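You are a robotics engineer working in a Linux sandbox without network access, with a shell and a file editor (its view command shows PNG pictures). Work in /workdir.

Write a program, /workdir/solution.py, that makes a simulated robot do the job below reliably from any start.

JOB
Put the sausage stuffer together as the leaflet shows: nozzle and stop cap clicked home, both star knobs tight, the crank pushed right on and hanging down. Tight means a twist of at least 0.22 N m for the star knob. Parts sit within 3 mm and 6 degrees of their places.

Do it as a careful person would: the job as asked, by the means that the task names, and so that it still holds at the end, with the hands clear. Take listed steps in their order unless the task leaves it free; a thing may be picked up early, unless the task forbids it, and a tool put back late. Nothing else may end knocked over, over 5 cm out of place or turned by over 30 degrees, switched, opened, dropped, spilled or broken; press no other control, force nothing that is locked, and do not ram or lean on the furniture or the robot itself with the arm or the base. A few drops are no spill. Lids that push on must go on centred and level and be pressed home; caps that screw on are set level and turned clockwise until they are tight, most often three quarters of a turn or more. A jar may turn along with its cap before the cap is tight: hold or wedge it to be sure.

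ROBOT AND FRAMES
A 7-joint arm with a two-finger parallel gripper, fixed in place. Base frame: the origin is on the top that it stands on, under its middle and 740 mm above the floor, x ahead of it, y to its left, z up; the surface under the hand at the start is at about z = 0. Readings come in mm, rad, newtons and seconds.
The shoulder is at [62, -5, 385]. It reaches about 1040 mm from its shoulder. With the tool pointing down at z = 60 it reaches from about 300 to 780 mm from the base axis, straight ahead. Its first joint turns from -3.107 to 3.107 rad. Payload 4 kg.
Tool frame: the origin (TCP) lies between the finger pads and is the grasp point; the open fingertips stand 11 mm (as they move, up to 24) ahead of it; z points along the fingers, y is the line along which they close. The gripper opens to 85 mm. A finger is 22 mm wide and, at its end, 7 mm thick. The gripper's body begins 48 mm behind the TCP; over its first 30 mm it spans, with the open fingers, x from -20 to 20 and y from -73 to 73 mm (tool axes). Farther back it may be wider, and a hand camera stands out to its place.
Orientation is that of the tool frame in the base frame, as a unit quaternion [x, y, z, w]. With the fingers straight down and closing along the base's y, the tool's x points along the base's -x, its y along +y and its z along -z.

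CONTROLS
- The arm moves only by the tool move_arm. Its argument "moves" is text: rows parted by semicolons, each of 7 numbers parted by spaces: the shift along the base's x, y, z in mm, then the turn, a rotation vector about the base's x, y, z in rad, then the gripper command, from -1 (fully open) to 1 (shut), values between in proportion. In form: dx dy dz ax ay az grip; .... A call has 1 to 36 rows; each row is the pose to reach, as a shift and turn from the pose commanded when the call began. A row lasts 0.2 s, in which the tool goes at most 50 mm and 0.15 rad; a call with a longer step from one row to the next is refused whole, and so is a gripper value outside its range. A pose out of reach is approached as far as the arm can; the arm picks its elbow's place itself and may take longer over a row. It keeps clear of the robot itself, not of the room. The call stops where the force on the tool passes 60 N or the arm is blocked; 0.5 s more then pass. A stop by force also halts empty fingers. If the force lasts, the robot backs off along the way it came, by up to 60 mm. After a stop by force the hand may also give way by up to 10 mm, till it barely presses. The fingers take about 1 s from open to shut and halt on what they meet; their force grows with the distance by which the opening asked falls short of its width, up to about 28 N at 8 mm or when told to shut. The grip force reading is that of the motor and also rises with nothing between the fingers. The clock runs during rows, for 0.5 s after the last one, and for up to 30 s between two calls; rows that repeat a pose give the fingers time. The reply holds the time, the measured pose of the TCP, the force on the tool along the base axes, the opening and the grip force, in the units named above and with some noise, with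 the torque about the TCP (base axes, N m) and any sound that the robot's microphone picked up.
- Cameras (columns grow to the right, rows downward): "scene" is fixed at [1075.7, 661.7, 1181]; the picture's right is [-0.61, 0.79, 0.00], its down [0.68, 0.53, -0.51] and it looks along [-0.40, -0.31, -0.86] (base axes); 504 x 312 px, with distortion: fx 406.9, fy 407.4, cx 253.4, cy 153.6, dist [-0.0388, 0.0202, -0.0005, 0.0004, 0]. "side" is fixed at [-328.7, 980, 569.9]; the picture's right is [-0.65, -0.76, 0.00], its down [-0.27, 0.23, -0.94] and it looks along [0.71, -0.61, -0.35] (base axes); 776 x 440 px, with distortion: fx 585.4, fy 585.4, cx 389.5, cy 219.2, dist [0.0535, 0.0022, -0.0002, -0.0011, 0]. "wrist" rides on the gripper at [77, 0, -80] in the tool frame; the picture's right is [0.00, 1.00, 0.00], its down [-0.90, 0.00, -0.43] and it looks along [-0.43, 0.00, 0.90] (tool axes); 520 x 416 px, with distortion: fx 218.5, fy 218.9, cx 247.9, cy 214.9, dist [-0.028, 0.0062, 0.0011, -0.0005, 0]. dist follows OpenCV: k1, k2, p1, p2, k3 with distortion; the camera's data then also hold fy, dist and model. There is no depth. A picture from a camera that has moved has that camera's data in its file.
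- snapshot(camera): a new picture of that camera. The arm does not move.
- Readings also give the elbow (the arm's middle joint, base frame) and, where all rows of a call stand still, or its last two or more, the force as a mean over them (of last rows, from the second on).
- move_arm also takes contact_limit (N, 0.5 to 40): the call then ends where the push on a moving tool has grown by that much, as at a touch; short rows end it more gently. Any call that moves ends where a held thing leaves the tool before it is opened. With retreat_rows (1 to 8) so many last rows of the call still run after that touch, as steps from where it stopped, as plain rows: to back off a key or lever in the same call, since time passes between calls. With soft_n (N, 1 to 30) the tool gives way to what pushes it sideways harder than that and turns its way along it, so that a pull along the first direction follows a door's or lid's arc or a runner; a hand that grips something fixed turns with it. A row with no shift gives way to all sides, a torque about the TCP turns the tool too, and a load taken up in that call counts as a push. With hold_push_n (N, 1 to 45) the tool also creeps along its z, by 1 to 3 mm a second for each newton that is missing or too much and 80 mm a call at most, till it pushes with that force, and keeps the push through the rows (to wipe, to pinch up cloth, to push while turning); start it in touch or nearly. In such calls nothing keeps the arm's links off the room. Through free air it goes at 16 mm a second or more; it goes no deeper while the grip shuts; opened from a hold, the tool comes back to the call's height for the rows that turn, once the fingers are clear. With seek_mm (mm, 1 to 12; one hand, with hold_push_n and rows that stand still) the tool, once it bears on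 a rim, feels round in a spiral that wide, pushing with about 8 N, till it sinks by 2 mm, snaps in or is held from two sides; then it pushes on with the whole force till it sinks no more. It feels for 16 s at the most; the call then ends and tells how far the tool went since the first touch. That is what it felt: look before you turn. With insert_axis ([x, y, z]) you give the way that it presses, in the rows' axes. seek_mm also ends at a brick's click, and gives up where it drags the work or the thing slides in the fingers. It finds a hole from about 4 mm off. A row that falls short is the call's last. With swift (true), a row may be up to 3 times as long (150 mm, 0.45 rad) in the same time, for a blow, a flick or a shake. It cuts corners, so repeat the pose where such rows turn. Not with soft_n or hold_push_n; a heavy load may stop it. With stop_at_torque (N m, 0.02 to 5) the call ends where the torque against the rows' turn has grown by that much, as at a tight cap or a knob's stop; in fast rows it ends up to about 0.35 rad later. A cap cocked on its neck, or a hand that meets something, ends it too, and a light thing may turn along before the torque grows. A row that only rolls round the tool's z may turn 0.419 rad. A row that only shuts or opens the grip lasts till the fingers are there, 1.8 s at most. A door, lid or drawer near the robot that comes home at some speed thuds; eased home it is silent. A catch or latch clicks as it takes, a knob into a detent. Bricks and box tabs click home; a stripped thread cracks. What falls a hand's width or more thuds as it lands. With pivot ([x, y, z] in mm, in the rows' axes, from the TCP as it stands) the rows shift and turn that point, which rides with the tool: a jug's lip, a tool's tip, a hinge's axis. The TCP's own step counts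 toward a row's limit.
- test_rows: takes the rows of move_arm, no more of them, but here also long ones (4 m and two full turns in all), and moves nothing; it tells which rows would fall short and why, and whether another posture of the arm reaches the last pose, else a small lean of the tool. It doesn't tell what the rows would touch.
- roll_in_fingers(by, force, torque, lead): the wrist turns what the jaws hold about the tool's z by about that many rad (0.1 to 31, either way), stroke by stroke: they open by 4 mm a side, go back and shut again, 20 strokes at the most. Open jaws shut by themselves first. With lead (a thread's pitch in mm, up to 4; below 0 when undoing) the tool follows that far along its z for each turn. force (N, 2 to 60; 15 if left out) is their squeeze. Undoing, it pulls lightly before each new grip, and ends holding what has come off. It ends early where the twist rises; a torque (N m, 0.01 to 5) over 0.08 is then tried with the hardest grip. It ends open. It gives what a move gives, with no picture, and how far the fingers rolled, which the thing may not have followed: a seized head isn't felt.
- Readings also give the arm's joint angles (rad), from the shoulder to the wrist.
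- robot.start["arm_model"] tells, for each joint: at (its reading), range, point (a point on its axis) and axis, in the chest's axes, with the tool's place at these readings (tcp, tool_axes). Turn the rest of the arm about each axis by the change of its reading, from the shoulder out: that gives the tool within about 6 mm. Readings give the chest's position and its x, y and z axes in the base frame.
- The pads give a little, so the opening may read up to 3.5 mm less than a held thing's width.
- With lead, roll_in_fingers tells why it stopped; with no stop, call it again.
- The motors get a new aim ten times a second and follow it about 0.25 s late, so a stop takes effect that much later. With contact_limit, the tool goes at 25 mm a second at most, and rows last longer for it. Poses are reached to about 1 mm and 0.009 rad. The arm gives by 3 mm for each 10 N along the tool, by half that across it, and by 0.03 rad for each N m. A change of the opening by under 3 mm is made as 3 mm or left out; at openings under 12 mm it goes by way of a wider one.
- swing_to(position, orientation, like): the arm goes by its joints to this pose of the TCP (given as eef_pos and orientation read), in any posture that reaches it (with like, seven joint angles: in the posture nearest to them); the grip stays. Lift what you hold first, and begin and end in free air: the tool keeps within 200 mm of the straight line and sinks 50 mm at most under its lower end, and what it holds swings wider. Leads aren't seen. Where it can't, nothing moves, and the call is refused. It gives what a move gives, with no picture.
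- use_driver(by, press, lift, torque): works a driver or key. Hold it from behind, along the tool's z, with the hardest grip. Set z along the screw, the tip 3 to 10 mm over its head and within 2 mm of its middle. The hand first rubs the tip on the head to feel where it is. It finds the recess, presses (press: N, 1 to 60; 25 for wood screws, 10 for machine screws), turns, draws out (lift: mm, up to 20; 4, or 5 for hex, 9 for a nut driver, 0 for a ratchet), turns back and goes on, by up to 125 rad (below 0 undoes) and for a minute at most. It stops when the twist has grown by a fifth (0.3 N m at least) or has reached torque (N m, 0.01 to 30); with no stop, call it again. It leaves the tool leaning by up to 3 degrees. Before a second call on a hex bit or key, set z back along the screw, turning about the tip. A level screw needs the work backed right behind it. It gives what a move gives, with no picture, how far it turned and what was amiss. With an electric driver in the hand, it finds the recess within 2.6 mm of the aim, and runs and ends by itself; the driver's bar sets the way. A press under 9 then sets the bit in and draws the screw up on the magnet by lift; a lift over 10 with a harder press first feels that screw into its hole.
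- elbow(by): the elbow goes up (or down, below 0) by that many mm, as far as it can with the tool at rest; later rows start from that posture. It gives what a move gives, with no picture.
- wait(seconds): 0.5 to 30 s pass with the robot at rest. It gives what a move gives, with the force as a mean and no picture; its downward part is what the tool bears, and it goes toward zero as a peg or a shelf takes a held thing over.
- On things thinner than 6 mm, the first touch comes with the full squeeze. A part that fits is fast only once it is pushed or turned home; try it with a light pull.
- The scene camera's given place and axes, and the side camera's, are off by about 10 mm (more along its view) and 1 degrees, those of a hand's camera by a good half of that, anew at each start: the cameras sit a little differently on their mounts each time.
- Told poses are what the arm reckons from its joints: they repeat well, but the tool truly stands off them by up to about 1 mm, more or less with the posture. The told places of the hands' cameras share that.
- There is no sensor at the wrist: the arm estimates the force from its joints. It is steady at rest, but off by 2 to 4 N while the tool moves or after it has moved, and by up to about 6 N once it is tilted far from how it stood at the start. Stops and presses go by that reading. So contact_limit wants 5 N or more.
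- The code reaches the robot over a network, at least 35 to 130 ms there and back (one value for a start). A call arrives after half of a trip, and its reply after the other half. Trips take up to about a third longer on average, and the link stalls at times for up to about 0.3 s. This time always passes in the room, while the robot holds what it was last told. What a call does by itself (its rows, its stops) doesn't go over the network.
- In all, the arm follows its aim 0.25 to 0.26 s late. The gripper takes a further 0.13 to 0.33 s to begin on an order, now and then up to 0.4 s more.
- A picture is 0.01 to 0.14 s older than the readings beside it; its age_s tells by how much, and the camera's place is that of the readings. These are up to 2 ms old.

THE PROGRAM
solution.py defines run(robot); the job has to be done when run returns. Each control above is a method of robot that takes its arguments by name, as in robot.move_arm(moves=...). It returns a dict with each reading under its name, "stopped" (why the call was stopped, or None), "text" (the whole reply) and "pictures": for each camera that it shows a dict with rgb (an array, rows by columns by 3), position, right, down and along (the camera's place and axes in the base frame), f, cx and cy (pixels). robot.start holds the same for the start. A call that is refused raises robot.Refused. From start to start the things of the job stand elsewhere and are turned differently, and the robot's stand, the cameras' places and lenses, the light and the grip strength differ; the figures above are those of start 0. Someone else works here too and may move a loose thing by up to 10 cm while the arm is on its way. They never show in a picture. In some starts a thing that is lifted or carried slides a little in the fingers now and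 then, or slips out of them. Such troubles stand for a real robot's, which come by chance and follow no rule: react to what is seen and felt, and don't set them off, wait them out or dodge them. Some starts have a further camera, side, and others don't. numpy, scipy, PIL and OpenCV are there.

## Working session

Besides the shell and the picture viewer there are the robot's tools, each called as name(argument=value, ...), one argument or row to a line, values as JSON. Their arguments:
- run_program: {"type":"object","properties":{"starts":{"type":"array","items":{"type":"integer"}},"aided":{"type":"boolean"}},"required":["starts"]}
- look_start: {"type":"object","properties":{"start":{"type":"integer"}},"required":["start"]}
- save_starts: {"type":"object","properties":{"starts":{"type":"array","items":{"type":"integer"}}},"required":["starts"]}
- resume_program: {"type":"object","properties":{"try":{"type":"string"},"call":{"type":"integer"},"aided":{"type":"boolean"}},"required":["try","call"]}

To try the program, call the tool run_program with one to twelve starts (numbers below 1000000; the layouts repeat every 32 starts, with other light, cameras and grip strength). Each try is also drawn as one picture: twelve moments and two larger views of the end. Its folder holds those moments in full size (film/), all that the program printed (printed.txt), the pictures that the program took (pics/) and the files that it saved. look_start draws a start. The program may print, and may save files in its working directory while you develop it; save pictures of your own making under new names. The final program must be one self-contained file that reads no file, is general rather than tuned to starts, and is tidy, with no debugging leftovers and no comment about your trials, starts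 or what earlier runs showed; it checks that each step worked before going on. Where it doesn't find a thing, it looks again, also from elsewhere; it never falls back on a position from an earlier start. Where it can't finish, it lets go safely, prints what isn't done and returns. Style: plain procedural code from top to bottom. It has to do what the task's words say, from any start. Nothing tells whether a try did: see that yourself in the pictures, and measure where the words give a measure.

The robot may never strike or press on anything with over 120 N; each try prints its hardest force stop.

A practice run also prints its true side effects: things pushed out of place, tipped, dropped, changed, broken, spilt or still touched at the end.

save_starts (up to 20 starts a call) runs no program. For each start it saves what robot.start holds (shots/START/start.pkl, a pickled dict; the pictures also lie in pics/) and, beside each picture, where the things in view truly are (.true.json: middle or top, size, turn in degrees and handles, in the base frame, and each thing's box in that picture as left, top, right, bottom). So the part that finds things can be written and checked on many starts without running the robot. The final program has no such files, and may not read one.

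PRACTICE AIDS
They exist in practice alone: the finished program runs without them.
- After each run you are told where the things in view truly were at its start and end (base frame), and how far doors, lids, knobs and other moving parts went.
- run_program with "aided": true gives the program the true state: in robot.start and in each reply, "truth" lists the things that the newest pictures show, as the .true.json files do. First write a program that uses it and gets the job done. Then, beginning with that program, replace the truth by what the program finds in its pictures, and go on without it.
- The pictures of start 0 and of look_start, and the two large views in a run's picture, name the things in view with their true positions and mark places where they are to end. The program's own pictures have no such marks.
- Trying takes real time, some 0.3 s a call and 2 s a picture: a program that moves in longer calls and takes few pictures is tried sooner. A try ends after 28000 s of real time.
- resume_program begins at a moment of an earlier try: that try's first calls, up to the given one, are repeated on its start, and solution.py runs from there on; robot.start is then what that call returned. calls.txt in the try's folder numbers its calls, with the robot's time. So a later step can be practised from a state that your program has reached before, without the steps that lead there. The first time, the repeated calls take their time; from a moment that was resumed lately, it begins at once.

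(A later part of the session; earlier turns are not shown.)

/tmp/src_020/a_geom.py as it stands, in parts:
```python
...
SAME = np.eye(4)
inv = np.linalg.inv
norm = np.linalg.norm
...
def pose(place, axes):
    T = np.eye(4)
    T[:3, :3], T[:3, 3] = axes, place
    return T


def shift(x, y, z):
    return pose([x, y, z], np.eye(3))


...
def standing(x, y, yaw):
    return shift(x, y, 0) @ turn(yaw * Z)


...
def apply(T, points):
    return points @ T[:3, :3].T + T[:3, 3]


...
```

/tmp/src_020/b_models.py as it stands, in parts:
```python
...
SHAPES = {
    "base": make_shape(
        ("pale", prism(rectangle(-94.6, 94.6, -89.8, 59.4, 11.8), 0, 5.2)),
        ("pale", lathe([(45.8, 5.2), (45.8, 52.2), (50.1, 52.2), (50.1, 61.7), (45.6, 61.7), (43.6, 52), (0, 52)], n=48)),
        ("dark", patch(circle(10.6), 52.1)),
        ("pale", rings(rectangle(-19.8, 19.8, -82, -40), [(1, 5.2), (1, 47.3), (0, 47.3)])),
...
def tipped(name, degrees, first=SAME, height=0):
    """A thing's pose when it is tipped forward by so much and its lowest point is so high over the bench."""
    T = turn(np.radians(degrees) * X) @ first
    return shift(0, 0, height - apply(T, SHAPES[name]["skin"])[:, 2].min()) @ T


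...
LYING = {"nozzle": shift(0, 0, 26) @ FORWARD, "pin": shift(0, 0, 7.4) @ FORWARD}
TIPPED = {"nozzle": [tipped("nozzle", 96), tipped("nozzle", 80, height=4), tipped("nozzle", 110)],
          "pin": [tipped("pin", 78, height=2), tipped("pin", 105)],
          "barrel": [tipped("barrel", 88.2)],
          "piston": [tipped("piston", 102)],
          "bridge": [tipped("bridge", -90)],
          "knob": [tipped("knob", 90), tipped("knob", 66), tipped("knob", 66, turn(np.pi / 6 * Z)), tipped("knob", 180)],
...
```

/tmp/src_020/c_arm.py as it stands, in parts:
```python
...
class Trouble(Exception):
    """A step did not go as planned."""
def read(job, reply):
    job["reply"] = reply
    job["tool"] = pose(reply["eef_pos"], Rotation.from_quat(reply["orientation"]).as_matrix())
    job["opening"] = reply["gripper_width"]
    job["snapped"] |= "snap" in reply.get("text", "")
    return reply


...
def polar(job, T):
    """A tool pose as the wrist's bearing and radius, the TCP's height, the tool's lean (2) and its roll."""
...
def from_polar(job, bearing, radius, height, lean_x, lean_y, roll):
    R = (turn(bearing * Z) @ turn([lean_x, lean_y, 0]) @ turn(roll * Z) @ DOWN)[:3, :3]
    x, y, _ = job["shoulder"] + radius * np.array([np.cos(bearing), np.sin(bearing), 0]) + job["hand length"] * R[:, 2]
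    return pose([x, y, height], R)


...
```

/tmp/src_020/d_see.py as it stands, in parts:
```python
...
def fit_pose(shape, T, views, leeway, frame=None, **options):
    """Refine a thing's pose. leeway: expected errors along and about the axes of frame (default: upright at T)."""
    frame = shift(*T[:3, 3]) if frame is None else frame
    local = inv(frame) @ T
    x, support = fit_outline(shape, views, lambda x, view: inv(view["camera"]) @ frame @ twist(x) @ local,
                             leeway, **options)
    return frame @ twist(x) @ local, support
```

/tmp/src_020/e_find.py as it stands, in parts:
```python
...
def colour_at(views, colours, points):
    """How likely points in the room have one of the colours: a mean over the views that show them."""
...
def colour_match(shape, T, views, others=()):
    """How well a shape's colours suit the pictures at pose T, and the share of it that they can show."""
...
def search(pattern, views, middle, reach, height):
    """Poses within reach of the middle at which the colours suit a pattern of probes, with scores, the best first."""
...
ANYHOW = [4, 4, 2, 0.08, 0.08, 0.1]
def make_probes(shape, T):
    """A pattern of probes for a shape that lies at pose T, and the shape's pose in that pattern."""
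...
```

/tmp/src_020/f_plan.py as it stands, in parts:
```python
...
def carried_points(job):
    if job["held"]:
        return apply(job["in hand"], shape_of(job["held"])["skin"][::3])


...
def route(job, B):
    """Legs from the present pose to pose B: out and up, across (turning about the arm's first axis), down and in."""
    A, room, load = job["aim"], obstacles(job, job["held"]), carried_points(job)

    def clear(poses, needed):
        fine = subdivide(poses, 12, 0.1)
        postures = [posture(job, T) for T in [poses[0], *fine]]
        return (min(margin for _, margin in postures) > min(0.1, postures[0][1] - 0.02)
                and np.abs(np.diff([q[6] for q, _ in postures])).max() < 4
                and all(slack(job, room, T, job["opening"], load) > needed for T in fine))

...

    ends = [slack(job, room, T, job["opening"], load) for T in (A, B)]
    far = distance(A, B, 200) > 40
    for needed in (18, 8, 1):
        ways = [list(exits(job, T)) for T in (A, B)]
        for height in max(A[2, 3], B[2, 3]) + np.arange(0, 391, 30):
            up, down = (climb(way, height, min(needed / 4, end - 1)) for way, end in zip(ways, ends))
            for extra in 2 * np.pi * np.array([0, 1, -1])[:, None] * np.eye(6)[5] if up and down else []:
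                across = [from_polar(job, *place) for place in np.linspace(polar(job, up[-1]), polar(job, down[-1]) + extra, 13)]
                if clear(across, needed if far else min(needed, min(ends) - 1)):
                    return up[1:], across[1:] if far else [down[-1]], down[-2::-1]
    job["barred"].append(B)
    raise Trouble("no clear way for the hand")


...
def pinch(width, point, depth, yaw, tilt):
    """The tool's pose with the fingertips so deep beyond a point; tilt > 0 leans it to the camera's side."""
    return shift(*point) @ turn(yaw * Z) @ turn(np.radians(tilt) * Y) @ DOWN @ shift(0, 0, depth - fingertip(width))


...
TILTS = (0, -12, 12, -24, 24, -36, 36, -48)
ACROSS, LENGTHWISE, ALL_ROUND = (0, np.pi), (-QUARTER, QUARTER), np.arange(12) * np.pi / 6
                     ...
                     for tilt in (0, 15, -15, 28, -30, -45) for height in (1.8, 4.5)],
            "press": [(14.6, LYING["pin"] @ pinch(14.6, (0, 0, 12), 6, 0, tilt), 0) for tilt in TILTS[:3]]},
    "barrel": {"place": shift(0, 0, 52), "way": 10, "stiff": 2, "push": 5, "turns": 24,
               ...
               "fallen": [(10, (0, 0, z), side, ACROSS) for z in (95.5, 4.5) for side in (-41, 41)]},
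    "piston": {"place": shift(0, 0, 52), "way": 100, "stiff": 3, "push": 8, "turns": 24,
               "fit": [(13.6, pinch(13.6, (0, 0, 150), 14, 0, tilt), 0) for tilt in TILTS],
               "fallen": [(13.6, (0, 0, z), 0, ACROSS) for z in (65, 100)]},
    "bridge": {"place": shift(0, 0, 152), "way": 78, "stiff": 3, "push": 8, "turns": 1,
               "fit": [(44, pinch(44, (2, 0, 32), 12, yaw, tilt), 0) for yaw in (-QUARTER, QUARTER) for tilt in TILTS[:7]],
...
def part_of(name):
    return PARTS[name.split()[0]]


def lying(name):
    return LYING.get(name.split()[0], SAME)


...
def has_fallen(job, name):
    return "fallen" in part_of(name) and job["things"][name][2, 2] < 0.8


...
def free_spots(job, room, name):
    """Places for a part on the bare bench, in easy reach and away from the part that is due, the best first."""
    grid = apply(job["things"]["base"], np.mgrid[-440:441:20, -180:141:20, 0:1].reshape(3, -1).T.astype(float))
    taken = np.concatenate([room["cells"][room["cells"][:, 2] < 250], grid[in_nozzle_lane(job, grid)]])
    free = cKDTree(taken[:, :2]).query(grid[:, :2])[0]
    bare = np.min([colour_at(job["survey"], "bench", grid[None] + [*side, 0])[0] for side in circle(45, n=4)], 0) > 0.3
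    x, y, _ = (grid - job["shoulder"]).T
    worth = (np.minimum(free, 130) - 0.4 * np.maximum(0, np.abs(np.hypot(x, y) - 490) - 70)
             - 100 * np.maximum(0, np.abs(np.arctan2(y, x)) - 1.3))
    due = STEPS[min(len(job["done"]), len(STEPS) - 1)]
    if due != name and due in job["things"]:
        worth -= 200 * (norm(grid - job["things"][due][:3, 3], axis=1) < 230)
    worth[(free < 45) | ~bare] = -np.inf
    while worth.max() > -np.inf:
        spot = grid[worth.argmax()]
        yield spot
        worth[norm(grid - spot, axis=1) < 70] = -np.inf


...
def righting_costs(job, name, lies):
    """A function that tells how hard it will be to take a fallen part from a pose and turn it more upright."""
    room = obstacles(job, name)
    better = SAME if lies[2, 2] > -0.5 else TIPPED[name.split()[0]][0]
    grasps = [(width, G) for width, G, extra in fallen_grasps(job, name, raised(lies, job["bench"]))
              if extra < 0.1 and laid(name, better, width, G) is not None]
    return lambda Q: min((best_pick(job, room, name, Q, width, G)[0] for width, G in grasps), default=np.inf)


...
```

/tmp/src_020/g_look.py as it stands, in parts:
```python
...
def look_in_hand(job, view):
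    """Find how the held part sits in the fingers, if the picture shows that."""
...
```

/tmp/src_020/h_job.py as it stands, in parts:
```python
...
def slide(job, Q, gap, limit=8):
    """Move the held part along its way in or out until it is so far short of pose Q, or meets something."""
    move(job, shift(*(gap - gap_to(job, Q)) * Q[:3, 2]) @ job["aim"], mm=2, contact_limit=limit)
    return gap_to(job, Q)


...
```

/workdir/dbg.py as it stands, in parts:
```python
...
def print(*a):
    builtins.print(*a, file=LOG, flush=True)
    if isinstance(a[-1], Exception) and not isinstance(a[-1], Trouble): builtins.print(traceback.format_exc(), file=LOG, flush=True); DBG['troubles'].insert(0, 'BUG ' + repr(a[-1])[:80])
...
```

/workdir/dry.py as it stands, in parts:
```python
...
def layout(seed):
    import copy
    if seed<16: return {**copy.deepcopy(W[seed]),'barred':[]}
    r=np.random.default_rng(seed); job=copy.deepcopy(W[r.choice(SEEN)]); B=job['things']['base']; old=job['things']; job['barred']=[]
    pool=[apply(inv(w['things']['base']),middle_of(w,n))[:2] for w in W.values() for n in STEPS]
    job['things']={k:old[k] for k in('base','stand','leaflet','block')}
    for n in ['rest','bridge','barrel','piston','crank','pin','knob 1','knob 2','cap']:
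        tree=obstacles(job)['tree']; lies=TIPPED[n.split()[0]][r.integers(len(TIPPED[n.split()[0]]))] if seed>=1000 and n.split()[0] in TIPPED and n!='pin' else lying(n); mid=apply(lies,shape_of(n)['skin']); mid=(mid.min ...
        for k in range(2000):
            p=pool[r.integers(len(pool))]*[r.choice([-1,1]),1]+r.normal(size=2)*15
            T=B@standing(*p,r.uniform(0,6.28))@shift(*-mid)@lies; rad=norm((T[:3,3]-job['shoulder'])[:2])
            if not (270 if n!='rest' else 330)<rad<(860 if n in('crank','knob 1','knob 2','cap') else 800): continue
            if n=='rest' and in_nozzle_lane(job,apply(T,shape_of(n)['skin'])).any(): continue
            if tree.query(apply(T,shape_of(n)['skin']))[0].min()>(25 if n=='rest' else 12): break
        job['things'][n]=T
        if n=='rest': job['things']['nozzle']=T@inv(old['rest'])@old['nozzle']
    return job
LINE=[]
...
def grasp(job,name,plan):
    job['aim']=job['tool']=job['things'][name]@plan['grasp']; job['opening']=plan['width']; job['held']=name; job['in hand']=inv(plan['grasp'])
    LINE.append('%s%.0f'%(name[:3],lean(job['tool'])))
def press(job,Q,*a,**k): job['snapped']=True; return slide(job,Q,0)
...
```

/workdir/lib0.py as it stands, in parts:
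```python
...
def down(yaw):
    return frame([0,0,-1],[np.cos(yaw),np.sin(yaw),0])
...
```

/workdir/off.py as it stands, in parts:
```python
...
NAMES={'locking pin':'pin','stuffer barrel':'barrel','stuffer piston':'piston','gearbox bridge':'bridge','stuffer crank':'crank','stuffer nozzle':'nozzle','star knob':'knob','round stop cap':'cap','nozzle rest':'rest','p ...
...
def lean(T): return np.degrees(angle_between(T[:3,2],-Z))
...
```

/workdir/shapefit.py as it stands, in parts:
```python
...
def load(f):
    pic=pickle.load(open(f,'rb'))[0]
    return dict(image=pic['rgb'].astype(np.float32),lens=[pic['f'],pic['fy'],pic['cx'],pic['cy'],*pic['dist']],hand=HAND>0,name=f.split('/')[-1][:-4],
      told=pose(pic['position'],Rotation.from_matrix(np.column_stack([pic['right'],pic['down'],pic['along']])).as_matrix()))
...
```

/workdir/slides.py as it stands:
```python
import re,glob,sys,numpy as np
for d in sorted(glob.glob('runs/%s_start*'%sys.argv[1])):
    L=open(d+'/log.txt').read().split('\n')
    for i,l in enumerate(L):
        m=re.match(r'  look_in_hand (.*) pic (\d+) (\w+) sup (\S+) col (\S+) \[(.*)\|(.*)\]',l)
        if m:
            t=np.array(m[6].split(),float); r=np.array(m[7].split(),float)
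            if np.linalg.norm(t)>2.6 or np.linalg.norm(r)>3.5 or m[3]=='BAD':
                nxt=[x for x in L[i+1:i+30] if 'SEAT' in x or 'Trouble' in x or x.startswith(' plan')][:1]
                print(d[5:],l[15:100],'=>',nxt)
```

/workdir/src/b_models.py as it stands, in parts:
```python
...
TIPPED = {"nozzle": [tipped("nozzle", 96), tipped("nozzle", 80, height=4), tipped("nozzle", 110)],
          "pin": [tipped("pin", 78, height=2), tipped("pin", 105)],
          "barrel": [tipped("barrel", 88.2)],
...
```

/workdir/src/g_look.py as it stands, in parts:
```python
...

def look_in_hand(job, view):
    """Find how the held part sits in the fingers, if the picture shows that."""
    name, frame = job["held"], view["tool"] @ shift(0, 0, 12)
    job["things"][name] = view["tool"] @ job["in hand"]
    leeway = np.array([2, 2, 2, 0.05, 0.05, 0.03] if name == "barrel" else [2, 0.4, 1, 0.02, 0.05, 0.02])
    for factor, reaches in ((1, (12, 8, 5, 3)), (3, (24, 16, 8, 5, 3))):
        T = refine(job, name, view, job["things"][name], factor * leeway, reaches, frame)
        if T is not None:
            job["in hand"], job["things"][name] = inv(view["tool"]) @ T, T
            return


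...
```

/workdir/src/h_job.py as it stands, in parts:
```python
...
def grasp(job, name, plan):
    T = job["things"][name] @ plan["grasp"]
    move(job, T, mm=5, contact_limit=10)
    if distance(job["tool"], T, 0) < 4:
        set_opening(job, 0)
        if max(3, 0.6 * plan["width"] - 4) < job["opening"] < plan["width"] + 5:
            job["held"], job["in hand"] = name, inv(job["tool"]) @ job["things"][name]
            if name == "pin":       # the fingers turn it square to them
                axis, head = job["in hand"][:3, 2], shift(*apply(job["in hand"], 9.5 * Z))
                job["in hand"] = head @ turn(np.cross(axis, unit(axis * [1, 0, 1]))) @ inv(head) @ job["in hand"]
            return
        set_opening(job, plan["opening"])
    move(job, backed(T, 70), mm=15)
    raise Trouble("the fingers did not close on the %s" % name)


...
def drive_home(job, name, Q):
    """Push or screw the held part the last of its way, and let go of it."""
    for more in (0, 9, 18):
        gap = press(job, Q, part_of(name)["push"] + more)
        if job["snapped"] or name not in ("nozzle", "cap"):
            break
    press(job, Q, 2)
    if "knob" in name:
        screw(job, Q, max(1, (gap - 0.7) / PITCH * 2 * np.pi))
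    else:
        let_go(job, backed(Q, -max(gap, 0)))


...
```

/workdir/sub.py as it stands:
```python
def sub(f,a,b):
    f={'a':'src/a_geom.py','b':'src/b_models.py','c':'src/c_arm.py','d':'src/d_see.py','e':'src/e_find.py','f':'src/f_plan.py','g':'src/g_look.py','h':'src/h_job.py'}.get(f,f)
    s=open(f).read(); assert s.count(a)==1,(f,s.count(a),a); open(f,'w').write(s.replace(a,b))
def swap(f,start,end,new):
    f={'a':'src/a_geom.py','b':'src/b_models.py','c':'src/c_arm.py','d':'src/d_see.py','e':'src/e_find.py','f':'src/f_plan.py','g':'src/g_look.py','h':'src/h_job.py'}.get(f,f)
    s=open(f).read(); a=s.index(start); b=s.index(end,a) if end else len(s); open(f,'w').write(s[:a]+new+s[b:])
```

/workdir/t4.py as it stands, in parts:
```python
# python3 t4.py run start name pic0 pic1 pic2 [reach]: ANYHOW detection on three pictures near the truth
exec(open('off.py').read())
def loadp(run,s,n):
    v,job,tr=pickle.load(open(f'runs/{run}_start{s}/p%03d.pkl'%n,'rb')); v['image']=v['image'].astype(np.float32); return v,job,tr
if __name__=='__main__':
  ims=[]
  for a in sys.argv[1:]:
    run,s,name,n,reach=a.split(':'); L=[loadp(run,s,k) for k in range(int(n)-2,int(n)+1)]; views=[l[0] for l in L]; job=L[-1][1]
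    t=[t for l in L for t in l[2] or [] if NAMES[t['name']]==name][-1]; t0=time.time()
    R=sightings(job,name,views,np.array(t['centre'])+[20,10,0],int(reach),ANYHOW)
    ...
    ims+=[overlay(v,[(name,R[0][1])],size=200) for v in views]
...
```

```bash
cd /workdir; cat > slips.py <<'E'
import re,glob,sys,pickle,numpy as np
exec(open('off.py').read())
for d in sorted(glob.glob('runs/%s_start*'%sys.argv[1])):
    L=open(d+'/log.txt').read().split('\n'); pic=0
    for i,l in enumerate(L):
        m=re.search(r'pic (\d+)',l)
        if m: pic=int(m[1])
        if 'slipped' in l:
            name=l.split('the ')[1].split(' slipped')[0]
            v,job,_=pickle.load(open(d+'/p%03d.pkl'%pic,'rb')); B=inv(job['things']['base'])
            v2,job2,_=pickle.load(open(d+'/p%03d.pkl'%(pic+1),'rb'))
            ts=[t for k in range(pic+1,pic+4) for t in pickle.load(open(d+'/p%03d.pkl'%k,'rb'))[2] or [] if NAMES[t['name']]==name.split()[0]]
            print(d[5:],name,'pic',pic,'tool',apply(B,v['tool'][:3,3]).round(),'lean %.0f'%lean(v['tool']),re.findall(r'#\d+|row \d+|w=\S+',L[i-1]),'landed',[apply(B,np.array(t['centre'])).round().tolist() for t in ts[-1:]])
E
python3 slips.py '0[12][80]'
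```

```text
Traceback (most recent call last):
  File "/workdir/slips.py", line 4, in <module>
    L=open(d+'/log.txt').read().split('\n'); pic=0
      ~~~~^^^^^^^^^^^^^^
FileNotFoundError: [Errno 2] No such file or directory: 'runs/010_start14/log.txt'
```

```bash
cd /workdir; for r in 018 020; do python3 slides.py $r | cut -c1-170; done; for r in 018 020; do python3 slips.py $r; done
```

```text
018_start0 barrel pic 26 ok sup 0.60 col 0.00 [0.5 1.1 12.7 | -0.2 0.0 -0.9] w=7.1 => ['  SEAT barrel gap 0.3 ']
018_start0 barrel pic 27 ok sup 0.63 col 0.00 [0.2 -0.9 1.3 | -10.0 -1.4 -0.2] w=7.6 => ['  SEAT barrel gap 0.3 ']
018_start0 barrel pic 28 ok sup 0.66 col 0.00 [0.3 -1.6 -0.2 | -10.1 0.6 -0.5] w=7.1 => ['  SEAT barrel gap 0.3 ']
018_start0 crank pic 71 ok sup 0.48 col 0.59 [2.9 0.5 2.5 | 0.2 -2.5 0.2] w=22.1 => ['  SEAT crank gap 0.2 ']
018_start11 pin pic 34 BAD sup 0.17 col 0.87 [3.0 0.2 0.1 | -0.8 2.2 0.8] w=14.8 => [' plan pin cost 2.1 lean 45>45 width 15 opening 37 to tip 0']
018_start11 pin pic 34 ok sup 0.54 col 0.87 [2.0 0.9 2.1 | -10.1 -0.9 14.1] w=14.8 => [' plan pin cost 2.1 lean 45>45 width 15 opening 37 to tip 0']
018_start11 pin pic 39 ok sup 0.56 col 0.73 [1.8 0.0 -0.5 | 0.7 -3.5 -0.8] w=14.8 => ['  SEAT pin gap 0.6 ']
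018_start11 barrel pic 45 ok sup 0.63 col 0.00 [-0.3 0.2 6.1 | -4.5 0.4 0.4] w=7.2 => ['  SEAT barrel gap 0.5 ']
018_start12 knob 2 pic 27 ok sup 0.41 col 0.86 [-0.0 0.5 3.4 | -1.1 -2.3 0.6] w=37.2 => ['Trouble: no place to look from']
018_start13 cap pic 13 BAD sup 0.22 col 0.93 [-2.6 -0.0 -1.1 | -0.1 -0.7 0.0] w=26.0 => [' plan nozzle cost 1.2 lean 24>24 width 20 opening 42 to tip 90']
018_start13 cap pic 13 ok sup 0.40 col 0.92 [1.9 0.2 -5.2 | -5.7 -4.1 -0.6] w=26.0 => [' plan nozzle cost 1.2 lean 24>24 width 20 opening 42 to tip 90']
018_start13 nozzle pic 16 ok sup 0.70 col 0.69 [-5.3 -0.2 -0.9 | 0.0 0.8 0.0] w=20.0 => ['  SEAT nozzle gap 0.2 snapped']
018_start13 pin pic 33 BAD sup 0.14 col 0.93 [-2.9 -0.7 -0.5 | 0.7 0.3 -1.0] w=15.2 => ['Trouble: the pin slipped']
018_start13 pin pic 33 BAD sup 0.17 col 0.87 [-5.2 -1.1 -0.2 | 2.3 11.8 -0.9] w=15.2 => ['Trouble: the pin slipped']
018_start13 knob 2 pic 80 ok sup 0.37 col 0.90 [-0.9 0.3 -1.1 | 2.5 0.6 -3.6] w=37.5 => [' plan knob 2 cost 0.1 lean 0>0 width 38 opening 60 to tip 0']
018_start13 crank pic 98 ok sup 0.53 col 0.92 [-1.5 0.4 2.9 | 0.1 -3.7 -0.6] w=22.1 => [' plan crank cost 3.7 lean 55>35 width 22 opening 44 to tip 90']
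018_start13 crank pic 99 ok sup 0.56 col 0.93 [-2.3 0.3 1.4 | 0.2 1.5 -0.0] w=22.1 => [' plan crank cost 3.7 lean 55>35 width 22 opening 44 to tip 90']
018_start2 piston pic 32 ok sup 0.50 col 0.89 [-2.9 -0.1 -1.3 | 0.2 1.3 -0.0] w=14.1 => ['  SEAT piston gap -0.6 ']
018_start4 pin pic 16 BAD sup 0.16 col 0.91 [-1.0 0.2 0.1 | -0.3 1.5 0.3] w=14.8 => [' plan pin cost 2.2 lean 45>45 width 15 opening 37 to tip 0']
018_start4 pin pic 16 BAD sup 0.21 col 0.88 [-1.4 1.5 -0.7 | -1.8 3.6 2.4] w=14.8 => [' plan pin cost 2.2 lean 45>45 width 15 opening 37 to tip 0']
018_start4 pin pic 17 BAD sup 0.17 col 0.92 [1.6 -0.3 0.3 | 0.3 3.6 -0.2] w=14.8 => [' plan pin cost 2.2 lean 45>45 width 15 opening 37 to tip 0']
018_start4 pin pic 17 ok sup 0.48 col 0.93 [2.0 0.2 -0.8 | -8.0 1.2 -14.0] w=14.8 => [' plan pin cost 2.2 lean 45>45 width 15 opening 37 to tip 0']
018_start8 knob 1 pic 57 ok sup 0.48 col 0.90 [0.2 0.2 3.2 | -0.3 0.2 1.7] w=37.1 => ['  SEAT knob 1 gap 0.3 ']
020_start1 barrel pic 39 ok sup 0.60 col 0.00 [0.3 0.2 4.3 | 3.2 -0.1 0.3] w=7.2 => ['  SEAT barrel gap 0.5 ']
020_start1 piston pic 45 ok sup 0.53 col 0.91 [4.6 -0.4 1.8 | -0.1 0.3 -0.1] w=14.0 => ['Trouble: the piston does not go in']
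020_start1 piston pic 47 ok sup 0.55 col 0.93 [-2.0 -0.0 2.9 | -0.3 2.0 0.0] w=14.0 => [' plan piston cost 0.2 lean 12>12 width 14 opening 36 to tip 0']
020_start10 piston pic 32 ok sup 0.52 col 0.88 [-2.8 -0.4 0.4 | 0.2 0.8 0.2] w=14.0 => ['  SEAT piston gap -1.3 ']
020_start12 piston pic 34 ok sup 0.44 col 0.79 [6.7 0.2 7.6 | 0.2 -0.7 0.1] w=13.7 => ['  SEAT piston gap -0.6 ']
020_start12 piston pic 35 ok sup 0.54 col 0.83 [-3.6 0.1 1.8 | 0.0 1.5 0.2] w=13.7 => ['  SEAT piston gap -0.6 ']
020_start12 bridge pic 40 ok sup 0.49 col 0.81 [-0.1 0.8 3.9 | -0.1 -2.6 -0.0] w=43.9 => ['  SEAT bridge gap 0.5 ']
020_start13 piston pic 48 ok sup 0.44 col 0.82 [-2.6 -0.0 -1.2 | -0.0 1.1 -0.0] w=14.0 => ['  SEAT piston gap -0.3 ']
020_start13 piston pic 49 ok sup 0.44 col 0.83 [-3.2 0.4 -1.0 | 0.2 1.6 0.2] w=14.0 => ['  SEAT piston gap -0.3 ']
020_start13 cap pic 87 ok sup 0.28 col 0.88 [-5.2 0.1 -1.9 | -0.2 -1.6 0.0] w=26.0 => ['Trouble: the cap is not to be seen']
020_start5 barrel pic 49 ok sup 0.54 col 0.00 [0.3 -0.3 7.2 | 6.1 0.5 0.1] w=7.2 => ['  SEAT barrel gap 0.2 ']
020_start5 knob 1 pic 64 ok sup 0.38 col 0.88 [2.4 0.1 2.8 | -0.3 -3.0 -0.5] w=37.3 => [' plan knob 1 cost 0.1 lean 0>0 width 38 opening 60 to tip 0']
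020_start5 knob 1 pic 68 ok sup 0.54 col 0.78 [-0.1 -0.1 0.0 | 0.7 0.4 -4.1] w=37.6 => ['  SEAT knob 1 gap 1.6 ']
020_start68 crank pic 65 ok sup 0.47 col 0.53 [2.3 -0.0 2.3 | 0.4 -3.9 -0.4] w=22.1 => ['  SEAT crank gap -0.4 ']
020_start7 bridge pic 49 ok sup 0.52 col 0.88 [0.1 0.5 3.6 | 0.2 -2.7 0.2] w=44.0 => ['  SEAT bridge gap 0.1 ']
020_start78 bridge pic 50 ok sup 0.53 col 0.87 [1.3 0.9 2.7 | -0.1 -3.0 -0.1] w=43.9 => ['  SEAT bridge gap 1.5 ']
020_start78 crank pic 81 ok sup 0.55 col 0.60 [2.1 0.5 1.9 | -0.1 -1.7 -0.0] w=22.1 => ['  SEAT crank gap -0.4 ']
018_start1 barrel pic 30 tool [-121.   63.  114.] lean 7 ['#240', 'w=0.0', 'row 10'] landed [[-180.0, 99.0, 45.0]]
018_start11 nozzle pic 15 tool [ 229. -125.   50.] lean 0 ['#125', 'w=0.0', 'row 4'] landed [[41.0, -162.0, 15.0]]
018_start12 knob 2 pic 16 tool [  50. -113.   53.] lean 0 ['#126', 'w=26.8', 'row 5'] landed [[209.0, -108.0, 15.0]]
018_start12 barrel pic 54 tool [-144.   12.  115.] lean 7 ['#422', 'w=0.0', 'row 10'] landed [[-176.0, 3.0, 45.0]]
018_start13 pin pic 33 tool [-359.   52.   42.] lean 27 ['#266', 'w=0.0', 'row 4'] landed [[-196.0, -49.0, 8.0]]
018_start13 bridge pic 61 tool [150. 105.  54.] lean 0 ['#475', 'w=26.5', 'row 12'] landed [[175.0, 90.0, 22.0]]
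020_start12 crank pic 63 tool [366. -69.  66.] lean 24 ['#550', 'w=0.0', 'row 4'] landed [[357.0, -25.0, 29.0]]
020_start12 crank pic 72 tool [338. -52.  68.] lean 12 ['#616', 'w=0.0', 'row 4'] landed [[217.0, -36.0, 29.0]]
020_start12 crank pic 81 tool [224.   7.  40.] lean 45 ['#680', 'w=0.0', 'row 5'] landed [[219.0, -30.0, 29.0]]
020_start13 pin pic 25 tool [-334.  -24.   41.] lean 28 ['#202', 'w=0.0', 'row 5'] landed [[-345.0, -129.0, 8.0]]
020_start13 bridge pic 54 tool [151. 105.  54.] lean 0 ['#431', 'w=30.4', 'row 13'] landed [[175.0, 89.0, 22.0]]
020_start5 pin pic 25 tool [-128.    0.   98.] lean 28 ['#198', 'w=0.0', 'row 3'] landed [[-114.0, 32.0, 10.0]]
020_start64 nozzle pic 11 tool [ 165. -160.   51.] lean 15 ['#88', 'w=0.0', 'row 5'] landed [[294.0, -371.0, -725.0]]
020_start7 bridge pic 39 tool [143. 129.  54.] lean 12 ['#304', 'w=31.4', 'row 4'] landed [[156.0, 89.0, 22.0]]
020_start73 pin pic 29 tool [-296. -200.   39.] lean 45 ['#229', 'w=0.0', 'row 6'] landed [[-297.0, -210.0, 27.0]]
020_start78 bridge pic 40 tool [147. 102.  55.] lean 12 ['#317', 'w=31.5', 'row 1'] landed [[171.0, 96.0, 23.0]]
```

```bash
cd /workdir; export OMP_NUM_THREADS=1; cat > /tmp/t11.py <<'E'
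src=open('dry.py').read(); head,tail=src.split("if __name__")
exec(head)
_route=route
def route(job,B):
    r=_route(job,B)
    if job['held']:
        load=carried_points(job); Bi=inv(job['things']['base'])
        P=[job['aim'],*r[0],*r[1],*r[2]]; low=[apply(T,load)[:,2].min() for T in P]; y=min(apply(Bi@T,load)[:,1].mean() for T in P)
        LINE.append('[%.0f,%.0f,%.0f y%.0f]'%(low[0],max(low),low[-1],y))
    return r
exec("if __name__"+tail)
E
(python3 /tmp/t11.py 0 1 2 3 4 5 6 > /tmp/d1.txt & python3 /tmp/t11.py 7 8 9 10 11 13 15 > /tmp/d2.txt; wait); cat /tmp/d1.txt /tmp/d2.txt
```

```text
0 ok noz15 [20,83,8 y-162] (pin30>90) [12,165,15 y-186] pin45 [12,118,61 y-184] bar7 [12,196,76 y-0] pis12 [12,196,166 y-11] bri24 [12,274,244 y-6] (kno24>0) [12,45,15 y-180] kno0 [12,217,187 y-180] (kno12>0) [12,45,15 y-180] kno0 [12,217,187 y-182] (cap24>0) [12,75,15 y-227] cap12 [12,273,243 y-180] (cra24>0) [12,45,15 y-180] cra55 [12,286,103 y-180] 36s
1 ok (pin0>90) [12,135,15 y-185] noz24 [20,82,9 y-150] pin45 [12,119,61 y-185] bar7 [12,196,76 y-0] pis12 [12,196,166 y-149] bri0 [12,274,244 y-6] kno0 [12,217,187 y-177] kno0 [12,247,187 y-146] cap0 [12,273,243 y-183] (cra12>0) [12,75,15 y-254] cra55 [12,275,104 y-176] 20s
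2 ok noz24 [20,203,8 y-174] (pin28>90) [12,225,15 y-213] pin55 [12,152,61 y-103] bar14 [12,196,76 y0] pis0 [12,196,166 y-162] bri0 [12,274,244 y-6] kno0 [12,217,187 y-50] (kno12>0) [12,45,15 y-52] kno0 [12,277,187 y-1] cap12 [12,273,243 y-173] cra45 [12,282,103 y-101] 24s
3 ok noz0 [20,80,9 y-150] (pin28>90) [12,75,15 y-185] pin45 [12,119,61 y-185] bar7 [12,196,76 y-140] pis12 [12,196,166 y-0] bri0 [12,274,244 y-6] (kno12>0) [12,75,15 y-5] kno0 [12,217,187 y-0] (kno12>0) [12,45,15 y80] kno0 [12,277,187 y-0] cap12 [12,274,244 y-73] (cra24>0) [12,45,15 y-88] cra55 [12,286,104 y-103] 25s
4 ok noz0 [20,80,9 y-184] (pin28>90) [12,45,15 y-184] pin45 [12,119,61 y-184] bar7 [12,196,76 y-0] pis12 [12,196,166 y-163] bri0 [12,274,244 y-6] kno0 [12,217,187 y-73] kno0 [12,277,187 y-74] cap12 [12,273,243 y-38] (cra36>0) [12,105,15 y-260] cra55 [12,275,103 y-187] 19s
5 ok (bri0>0) [12,75,15 y-169] noz15 [20,81,9 y-166] (bar7>0) [12,45,15 y122] (pin28>90) [12,195,15 y-186] pin45 [12,118,61 y-180] bar7 [12,196,76 y-0] pis36 [12,196,166 y-109] bri0 [12,274,244 y-11] (kno36>0) [12,135,15 y43] kno0 [12,277,187 y-0] (kno24>0) [12,225,15 y36] kno0 [12,217,187 y-0] cap12 [12,273,243 y-150] (cra24>0) [12,225,15 y-189] cra45 [12,282,103 y-105] 59s
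6 ok noz12 [20,84,8 y-174] (pin28>90) [12,75,15 y103] pin55 [12,242,61 y-70] bar14 [12,196,76 y-0] pis12 [12,196,166 y-48] bri12 [12,274,244 y-6] kno0 [12,217,187 y-0] kno0 [12,277,187 y-63] cap12 [12,273,243 y-116] (cra24>0) [12,45,15 y-31] cra55 [12,286,103 y-101] 23s
7 ok (cap0>0) [12,75,15 y-236] noz0 [20,83,8 y-193] (pin28>90) [12,75,15 y-161] pin45 [12,118,61 y-70] bar7 [12,166,76 y0] pis12 [12,196,166 y-19] bri12 [12,274,244 y-6] kno0 [12,217,187 y-87] (kno12>0) [12,45,15 y-72] kno0 [12,277,187 y-1] cap0 [12,274,244 y-8] (cra12>0) [12,45,15 y7] cra55 [12,286,104 y-101] 33s
8 ok (bar7>0) [12,75,15 y-184] noz12 [20,84,8 y-200] (pin0>90) [12,75,15 y-129] pin45 [12,148,61 y-70] bar7 [12,196,76 y-179] pis12 [12,196,166 y-42] (bri24>0) [12,195,15 y-178] bri12 [12,274,244 y-159] kno0 [12,217,187 y-111] kno0 [12,277,187 y-0] cap12 [12,273,243 y-72] (cra36>0) [12,75,15 y-290] cra55 [12,267,103 y-176] 32s
9 ok (pin15>90) [12,75,15 y-202] noz15 [20,80,8 y-180] pin45 [12,118,61 y-185] bar7 [12,196,76 y-27] pis24 [12,196,166 y-128] bri0 [12,274,244 y-6] kno0 [12,217,187 y0] (kno24>0) [12,45,15 y-21] kno0 [12,277,187 y-0] cap12 [12,273,243 y-94] (cra25>0) [12,105,15 y-230] cra55 [12,286,103 y-177] 21s
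10 ok (pin15>90) [12,44,14 y-215] noz24 [20,84,8 y-186] pin45 [11,118,61 y-187] bar7 [12,195,75 y0] pis24 [12,195,165 y-128] (bri24>0) [12,104,14 y-220] bri24 [11,273,243 y-174] kno0 [12,216,186 y-107] kno0 [12,276,186 y-36] cap12 [12,273,243 y-166] (cra24>0) [12,74,14 y-226] cra55 [11,259,103 y-187] 18s
11 ok (cap12>0) [12,195,15 y-125] noz15 [20,81,8 y-152] (pis12>0) [12,75,15 y-180] (pin28>90) [12,195,15 y-221] pin45 [12,148,61 y-181] bar7 [12,196,76 y0] pis0 [12,196,166 y-180] (bri36>0) [12,135,15 y-164] bri24 [12,274,244 y-164] (kno24>0) [12,45,15 y-180] kno0 [12,217,187 y-180] (kno24>0) [12,45,15 y-180] kno0 [12,217,187 y-180] cap0 [12,274,244 y-0] (cra24>0) [12,75,15 y-199] cra55 [12,286,104 y-174] 52s
13 ok (cap12>0) [12,164,14 y-157] noz24 [20,83,8 y-165] (bar7>0) [12,74,14 y-149] (pin28>90) [12,45,15 y-180] pin45 [12,118,61 y-180] bar7 [11,195,75 y-20] pis12 [12,195,165 y0] bri0 [12,273,243 y-6] kno0 [12,216,186 y-114] (kno24>0) [12,44,14 y-18] kno0 [11,276,186 y-0] cap0 [11,273,243 y-0] (cra36>0) [12,134,14 y-166] cra55 [11,288,103 y-107] 62s
15 ok (cap12>0) [12,135,15 y-133] noz24 [20,83,8 y-150] (pin28>90) [12,45,15 y-183] pin45 [12,119,61 y-183] bar7 [12,196,76 y-94] pis12 [12,196,166 y-24] bri0 [12,274,244 y-6] kno0 [12,217,187 y-9] (kno24>0) [12,45,15 y-34] kno0 [12,277,187 y0] cap12 [12,273,243 y0] (cra24>0) [12,285,15 y-105] cra55 [12,286,103 y-135] 37s
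```

```bash
cd /workdir; export OMP_NUM_THREADS=1
python3 - <<'E'
import re,glob,numpy as np,collections
D=collections.defaultdict(list)
for f in glob.glob('runs/018_start*/log.txt')+glob.glob('runs/020_start*/log.txt'):
    L=open(f).read().split('\n'); name=None
    for a,b in zip(L,L[1:]):
        if a.startswith('== '): name=a.split()[1]
        if 'hold_push_n' in a and 'part at' in b:
            v=np.array(re.search(r'\[(.*)\|',b)[1].split(),float); F=int(re.search(r"hold_push_n': (\d+)",a)[1])
            if F not in(2,10): D[name].append((round(np.hypot(*v[:2]),1),v[2],F))
for k,v in D.items(): print(k,len(v),'lateral',sorted(x[0] for x in v)[-5:],'gap',np.percentile([x[1] for x in v],[0,10,50,90,100]).round(1),collections.Counter(x[2] for x in v))
E
```

```text
nozzle 22 lateral [np.float64(1.4), np.float64(1.4), np.float64(1.4), np.float64(1.4), np.float64(1.4)] gap [-1.6 -1.3 -0.7  0.1  0.4] Counter({26: 22})
barrel 19 lateral [np.float64(0.8), np.float64(0.9), np.float64(0.9), np.float64(1.0), np.float64(1.3)] gap [-0.3  0.5  0.8  1.4  1.8] Counter({5: 19})
piston 19 lateral [np.float64(1.2), np.float64(1.4), np.float64(1.5), np.float64(1.6), np.float64(2.1)] gap [1.1 1.5 2.8 3.4 4. ] Counter({8: 19})
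bridge 19 lateral [np.float64(0.9), np.float64(1.0), np.float64(1.0), np.float64(1.1), np.float64(1.4)] gap [0.  0.4 0.9 1.3 1.9] Counter({8: 19})
knob 38 lateral [np.float64(1.3), np.float64(1.3), np.float64(1.3), np.float64(1.4), np.float64(1.5)] gap [7.1 7.8 8.4 9.1 9.9] Counter({5: 38})
cap 23 lateral [np.float64(1.0), np.float64(1.1), np.float64(1.9), np.float64(8.2), np.float64(16.5)] gap [-31.8  -0.2   0.6   1.1   6.2] Counter({16: 19, 25: 2, 34: 2})
crank 18 lateral [np.float64(1.4), np.float64(1.7), np.float64(1.7), np.float64(1.8), np.float64(2.0)] gap [-0.6 -0.5 -0.   0.9  0.9] Counter({22: 18})
```

```bash
cd /workdir; export OMP_NUM_THREADS=1; python3 - <<'E'
from sub import *
# standing pin
sub('b','"pin": [tipped("pin", 78, height=2), tipped("pin", 105)],','"pin": [tipped("pin", 78, height=2), tipped("pin", 105), tipped("pin", 180)],')
sub('f','''            "press": [(14.6, LYING["pin"] @ pinch(14.6, (0, 0, 12), 6, 0, tilt), 0) for tilt in TILTS[:3]]},''',
'''            "press": [(14.6, LYING["pin"] @ pinch(14.6, (0, 0, 12), 6, 0, tilt), 0) for tilt in TILTS[:3]],
            "fallen": [(14.6, (0, 0, 9), 0, ACROSS)]},''')
sub('f','''job["things"][name][2, 2] < 0.8
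''','''job["things"][name][2, 2] < (-0.8 if name == "pin" else 0.8)
''')
sub('f','''    better = SAME if lies[2, 2] > -0.5 else TIPPED[name.split()[0]][0]
''','''    better = lying(name) if lies[2, 2] > -0.5 else TIPPED[name.split()[0]][0]
''')
# wider acceptance for parts that drop in by their weight
sub('f','"way": 100, "stiff": 3,','"way": 100, "stiff": 9,')
sub('f','"way": 78, "stiff": 3,','"way": 78, "stiff": 7,')
# chord
sub('f','''                across = [from_polar(job, *place) for place in np.linspace(polar(job, up[-1]), polar(job, down[-1]) + extra, 13)]
                if clear(across, needed if far else min(needed, min(ends) - 1)):
                    return up[1:], across[1:] if far else [down[-1]], down[-2::-1]
''','''                arc = [from_polar(job, *place) for place in np.linspace(polar(job, up[-1]), polar(job, down[-1]) + extra, 13)]
                chord = [pose(place, T[:3, :3]) for place, T in zip(np.linspace(arc[0][:3, 3], arc[-1][:3, 3], 13), arc)]
                for across in (chord, arc) if job["held"] else (arc,):
                    if clear(across, needed if far else min(needed, min(ends) - 1)):
                        return up[1:], across[1:] if far else [down[-1]], down[-2::-1]
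''')
sub('f','''out and up, across (turning about the arm's first axis), down and in."""''','''out and up, across, down and in.

    The way across is an arc about the arm's first axis, or with a load its chord, which stays over the bench."""''')
sub('f','''    """Places for a part on the bare bench, in easy reach and away from the part that is due, the best first."""
    grid = apply(job["things"]["base"], np.mgrid[-440:441:20, -180:141:20, 0:1].reshape(3, -1).T.astype(float))
''','''    """Places for a part on the bare bench, in easy reach, away from the edge and the part that is due, the best first."""
    lattice = np.mgrid[-440:441:20, -180:141:20, 0:1].reshape(3, -1).T.astype(float)
    grid = apply(job["things"]["base"], lattice)
''')
sub('f','''             - 100 * np.maximum(0, np.abs(np.arctan2(y, x)) - 1.3))
''','''             - 100 * np.maximum(0, np.abs(np.arctan2(y, x)) - 1.3) - 0.6 * np.maximum(0, -80 - lattice[:, 1]))
''')
# slid small parts
sub('h','''            job["held"], job["in hand"] = name, inv(job["tool"]) @ job["things"][name]
''','''            job["held"] = name
            job["in hand"] = job["as taken"] = inv(job["tool"]) @ job["things"][name]
''')
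sub('h','''        look_in_hand(job, view)
        seat = ''','''        look_in_hand(job, view)
        if name.split()[0] in ("knob", "cap") and abs((job["in hand"] @ inv(job["as taken"]))[0, 3]) > 2.5:
            raise Trouble("the %s has slid in the fingers" % name)
        seat = ''')
sub('h','''        gap = press(job, Q, part_of(name)["push"] + more)
''','''        gap = press(job, Q, part_of(name)["push"] + more)
        if norm((inv(Q) @ job["tool"] @ job["in hand"])[:2, 3]) > 4 and not job["snapped"]:
            slide(job, Q, part_of(name)["way"] + 14, 25)
            raise Trouble("the %s has skidded off its place" % name)
''')
sub('dry.py',"job['in hand']=inv(plan['grasp'])","job['in hand']=job['as taken']=inv(plan['grasp'])")
sub('dry.py'," and n!='pin' else"," else")
E
python3 t4.py 020:73:pin:32:320 020:73:pin:44:320; sed -i 's/^E$/E/' /tmp/t11.py; (python3 /tmp/t11.py 0 1 2 3 4 5 6 > /tmp/d1.txt & python3 /tmp/t11.py 7 8 9 10 11 13 15 > /tmp/d2.txt; wait); cat /tmp/d1.txt /tmp/d2.txt | sed 's/\[[0-9]*,\([0-9]*\),[0-9]* y\(-\?[0-9]*\)\]/\1y\2/g'
```

```text
020:73:pin:32:320 [222.0, -379.0, 27.0] -66.0 0.26 [ 215. -381.   10.] tip 77 dir 19 | 0.22 [ 211. -382.   11.] tip 104 dir 19 | 0.19 [ 225. -373.    8.] tip 89 dir -125 8s
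020:73:pin:44:320 [222.0, -379.0, 27.0] -66.0 0.41 [ 414. -141.   18.] tip 178 dir 74 | 0.34 [ 514. -331.    8.] tip 96 dir -97 | 0.28 [ 403. -132.    7.] tip 91 dir -37 8s
0 ok noz15 83y-159 (pin30>90) 225y-180 pin45 118y-180 bar7 196y-0 pis12 196y-11 bri24 274y-6 (kno12>0) 195y6 kno0 247y-0 (kno12>0) 225y-71 kno0 217y-0 (cap24>0) 45y-48 cap0 273y-0 (cra24>0) 45y-113 cra55 275y-119 50s
1 ok (pin15>90) 75y-114 noz24 82y-150 pin55 121y-81 bar7 196y-0 pis12 196y-149 bri0 274y-6 kno0 217y-177 kno0 247y-146 cap0 273y-183 (cra12>0) 45y47 cra55 286y-103 24s
2 ok noz24 203y-174 (pin28>90) 195y-94 pin55 152y-70 bar14 196y0 pis0 196y-162 bri0 274y-6 kno0 217y-50 (kno12>0) 135y-52 kno0 247y0 cap12 273y-173 cra45 282y-101 32s
3 ok noz0 80y-150 (pin28>90) 195y-7 pin45 119y-70 bar7 196y-140 pis12 196y-0 bri0 274y-6 (kno12>0) 75y-5 kno0 217y-0 (kno12>0) 45y80 kno0 277y0 cap12 274y-73 (cra24>0) 45y-88 cra55 286y-103 38s
4 ok noz0 80y-184 (pin28>90) 75y-161 pin45 119y-104 bar7 196y-0 pis12 196y-159 bri0 274y-6 kno0 217y-73 kno0 277y-74 cap12 273y-38 (cra36>0) 45y12 !('no clear way for the hand')! (cra0>0) 45y12 cra55 286y-101 36s
5 ok (bri0>0) 75y-169 noz15 81y-159 (bar7>0) 45y122 (pin15>90) 135y27 pin45 208y-70 bar7 196y-0 pis36 196y-109 bri0 274y-6 (kno36>0) 135y43 kno0 277y-0 (kno24>0) 195y44 kno0 217y-0 cap12 273y-150 (cra24>0) 75y-205 cra45 282y-105 79s
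6 ok noz12 84y-174 (pin28>90) 75y103 pin55 242y-70 bar14 196y-0 pis12 196y-48 bri12 274y-6 kno0 217y-0 kno0 277y-63 cap12 273y-116 (cra24>0) 45y-31 cra55 286y-101 22s
7 ok (cap0>0) 75y-236 noz0 83y-193 (pin28>90) 135y-153 pin55 122y-70 bar7 166y0 pis12 196y-15 bri12 274y-6 kno0 217y-87 (kno12>0) 45y-72 kno0 247y-0 cap0 274y-0 (cra12>0) 45y7 cra55 286y-101 56s
8 ok (bar7>0) 195y-159 noz12 84y-200 (pin15>90) 75y-180 pin45 118y-180 bar7 196y-0 pis12 196y-28 (bri24>0) 195y-151 bri24 274y-119 kno0 217y-111 kno0 277y-0 cap12 273y-72 (cra36>0) 75y-208 cra55 286y-103 38s
9 ok (pin0>90) 195y-169 noz15 80y-180 pin45 209y-70 bar7 196y-12 pis24 196y-70 bri0 274y-6 kno0 217y0 (kno24>0) 45y-21 kno0 247y-0 cap12 273y-88 (cra30>0) 45y-84 cra55 286y-101 32s
10 ok (pin15>90) 74y-149 noz24 84y-186 pin45 147y-80 bar7 195y0 pis24 195y-90 (bri24>0) 44y122 bri0 273y-6 kno0 216y-107 kno0 276y-36 cap12 273y-166 (cra24>0) 44y-47 cra45 251y-107 26s
11 ok (cap12>0) 195y-125 noz15 81y-150 (pis12>0) 75y-128 (pin28>90) 75y-134 pin45 118y-70 bar7 196y0 pis12 196y-60 (bri36>0) 195y27 bri24 274y-6 (kno24>0) 195y32 kno0 247y0 (kno24>0) 165y34 kno0 217y0 cap0 274y-0 (cra24>0) 135y-203 cra55 286y-104 80s
13 ok (cap12>0) 134y-157 noz24 83y-165 (bar7>0) 74y-149 (pin28>90) 45y-75 pin55 184y-75 bar7 195y-19 pis12 195y0 bri0 273y-6 kno0 216y-114 (kno24>0) 44y-18 kno0 246y-0 cap0 273y-0 (cra24>0) 44y130 cra55 299y-104 58s
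15 ok (cap12>0) 135y-133 noz24 83y-150 (pin28>90) 165y-162 pin45 148y-70 bar7 196y-94 pis12 196y-14 bri0 274y-6 kno0 217y-9 (kno24>0) 45y-34 kno0 247y0 cap12 273y0 (cra24>0) 285y-73 cra55 286y-103 37s
```

View /workdir/v/b.png

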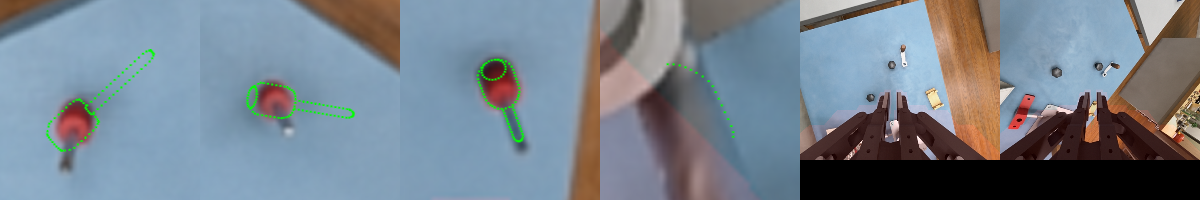

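```bash
cd /workdir; export OMP_NUM_THREADS=1; cat > /tmp/t12.py <<'E'
exec(open('t4.py').read().split("if __name__")[0])
L=[loadp('020',73,k) for k in (30,31,32)]; views=[l[0] for l in L]; job=L[-1][1]
shape=SHAPES['pin']; pat,lies=make_probes(shape,TIPPED['pin'][2])
for c,z,P in pat[2]: print(c,z,len(P),P.min(0),P.max(0))
print(lies.round(1))
for s,T in search(pat,views,(222,-379),100,job['bench']): print(s,T[:3,3])
T=standing(222,-379,0)@TIPPED['pin'][2]
F,sup=fit_pose(shape,T,views,ANYHOW,shift(*apply(T,shape['skin']).mean(0)),reaches=(10,6,4,3,2)); print(sup,F.round(2),colour_match(shape,F,views))
for c,z,P in pat[2]: print(c,colour_at(views,c,(np.c_[P,0*P[:,0]+z]+F[:3,3]*[1,1,0]-lies[:3,3]*[1,1,0])[None]).round(2))
E
python3 /tmp/t12.py
```

```text
bench wood 19.0 20 [-2.  0.] [26. 20.]
[[ 1.  0.  0. 12.]
 [ 0. -1. -0.  6.]
 [ 0.  0. -1. 19.]
 [ 0.  0.  0.  1.]]
0.966214826606935 [ 2.22000000e+02 -2.99000000e+02 -2.97949802e-01]
0.9656026273004471 [ 248.        -291.          -0.2979498]
0.9653294544066153 [ 196.        -295.          -0.2979498]
0.9646933613284944 [ 2.06000000e+02 -3.19000000e+02 -2.97949802e-01]
0.6074052026624785 [[ 1.0000e+00 -0.0000e+00 -0.0000e+00  2.2155e+02]
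 [-0.0000e+00 -1.0000e+00  1.0000e-02 -3.7864e+02]
 [-0.0000e+00 -1.0000e-02 -1.0000e+00  1.8670e+01]
 [ 0.0000e+00  0.0000e+00  0.0000e+00  1.0000e+00]] (np.float32(0.8527319), 0.8941176470588236)
bench wood [[0.96 0.96 0.94 0.8  0.8  0.95 0.96 0.96 0.96 0.96 0.96 0.96 0.94 0.64
  0.55 0.46 0.53 0.63 0.59 0.63]]
```

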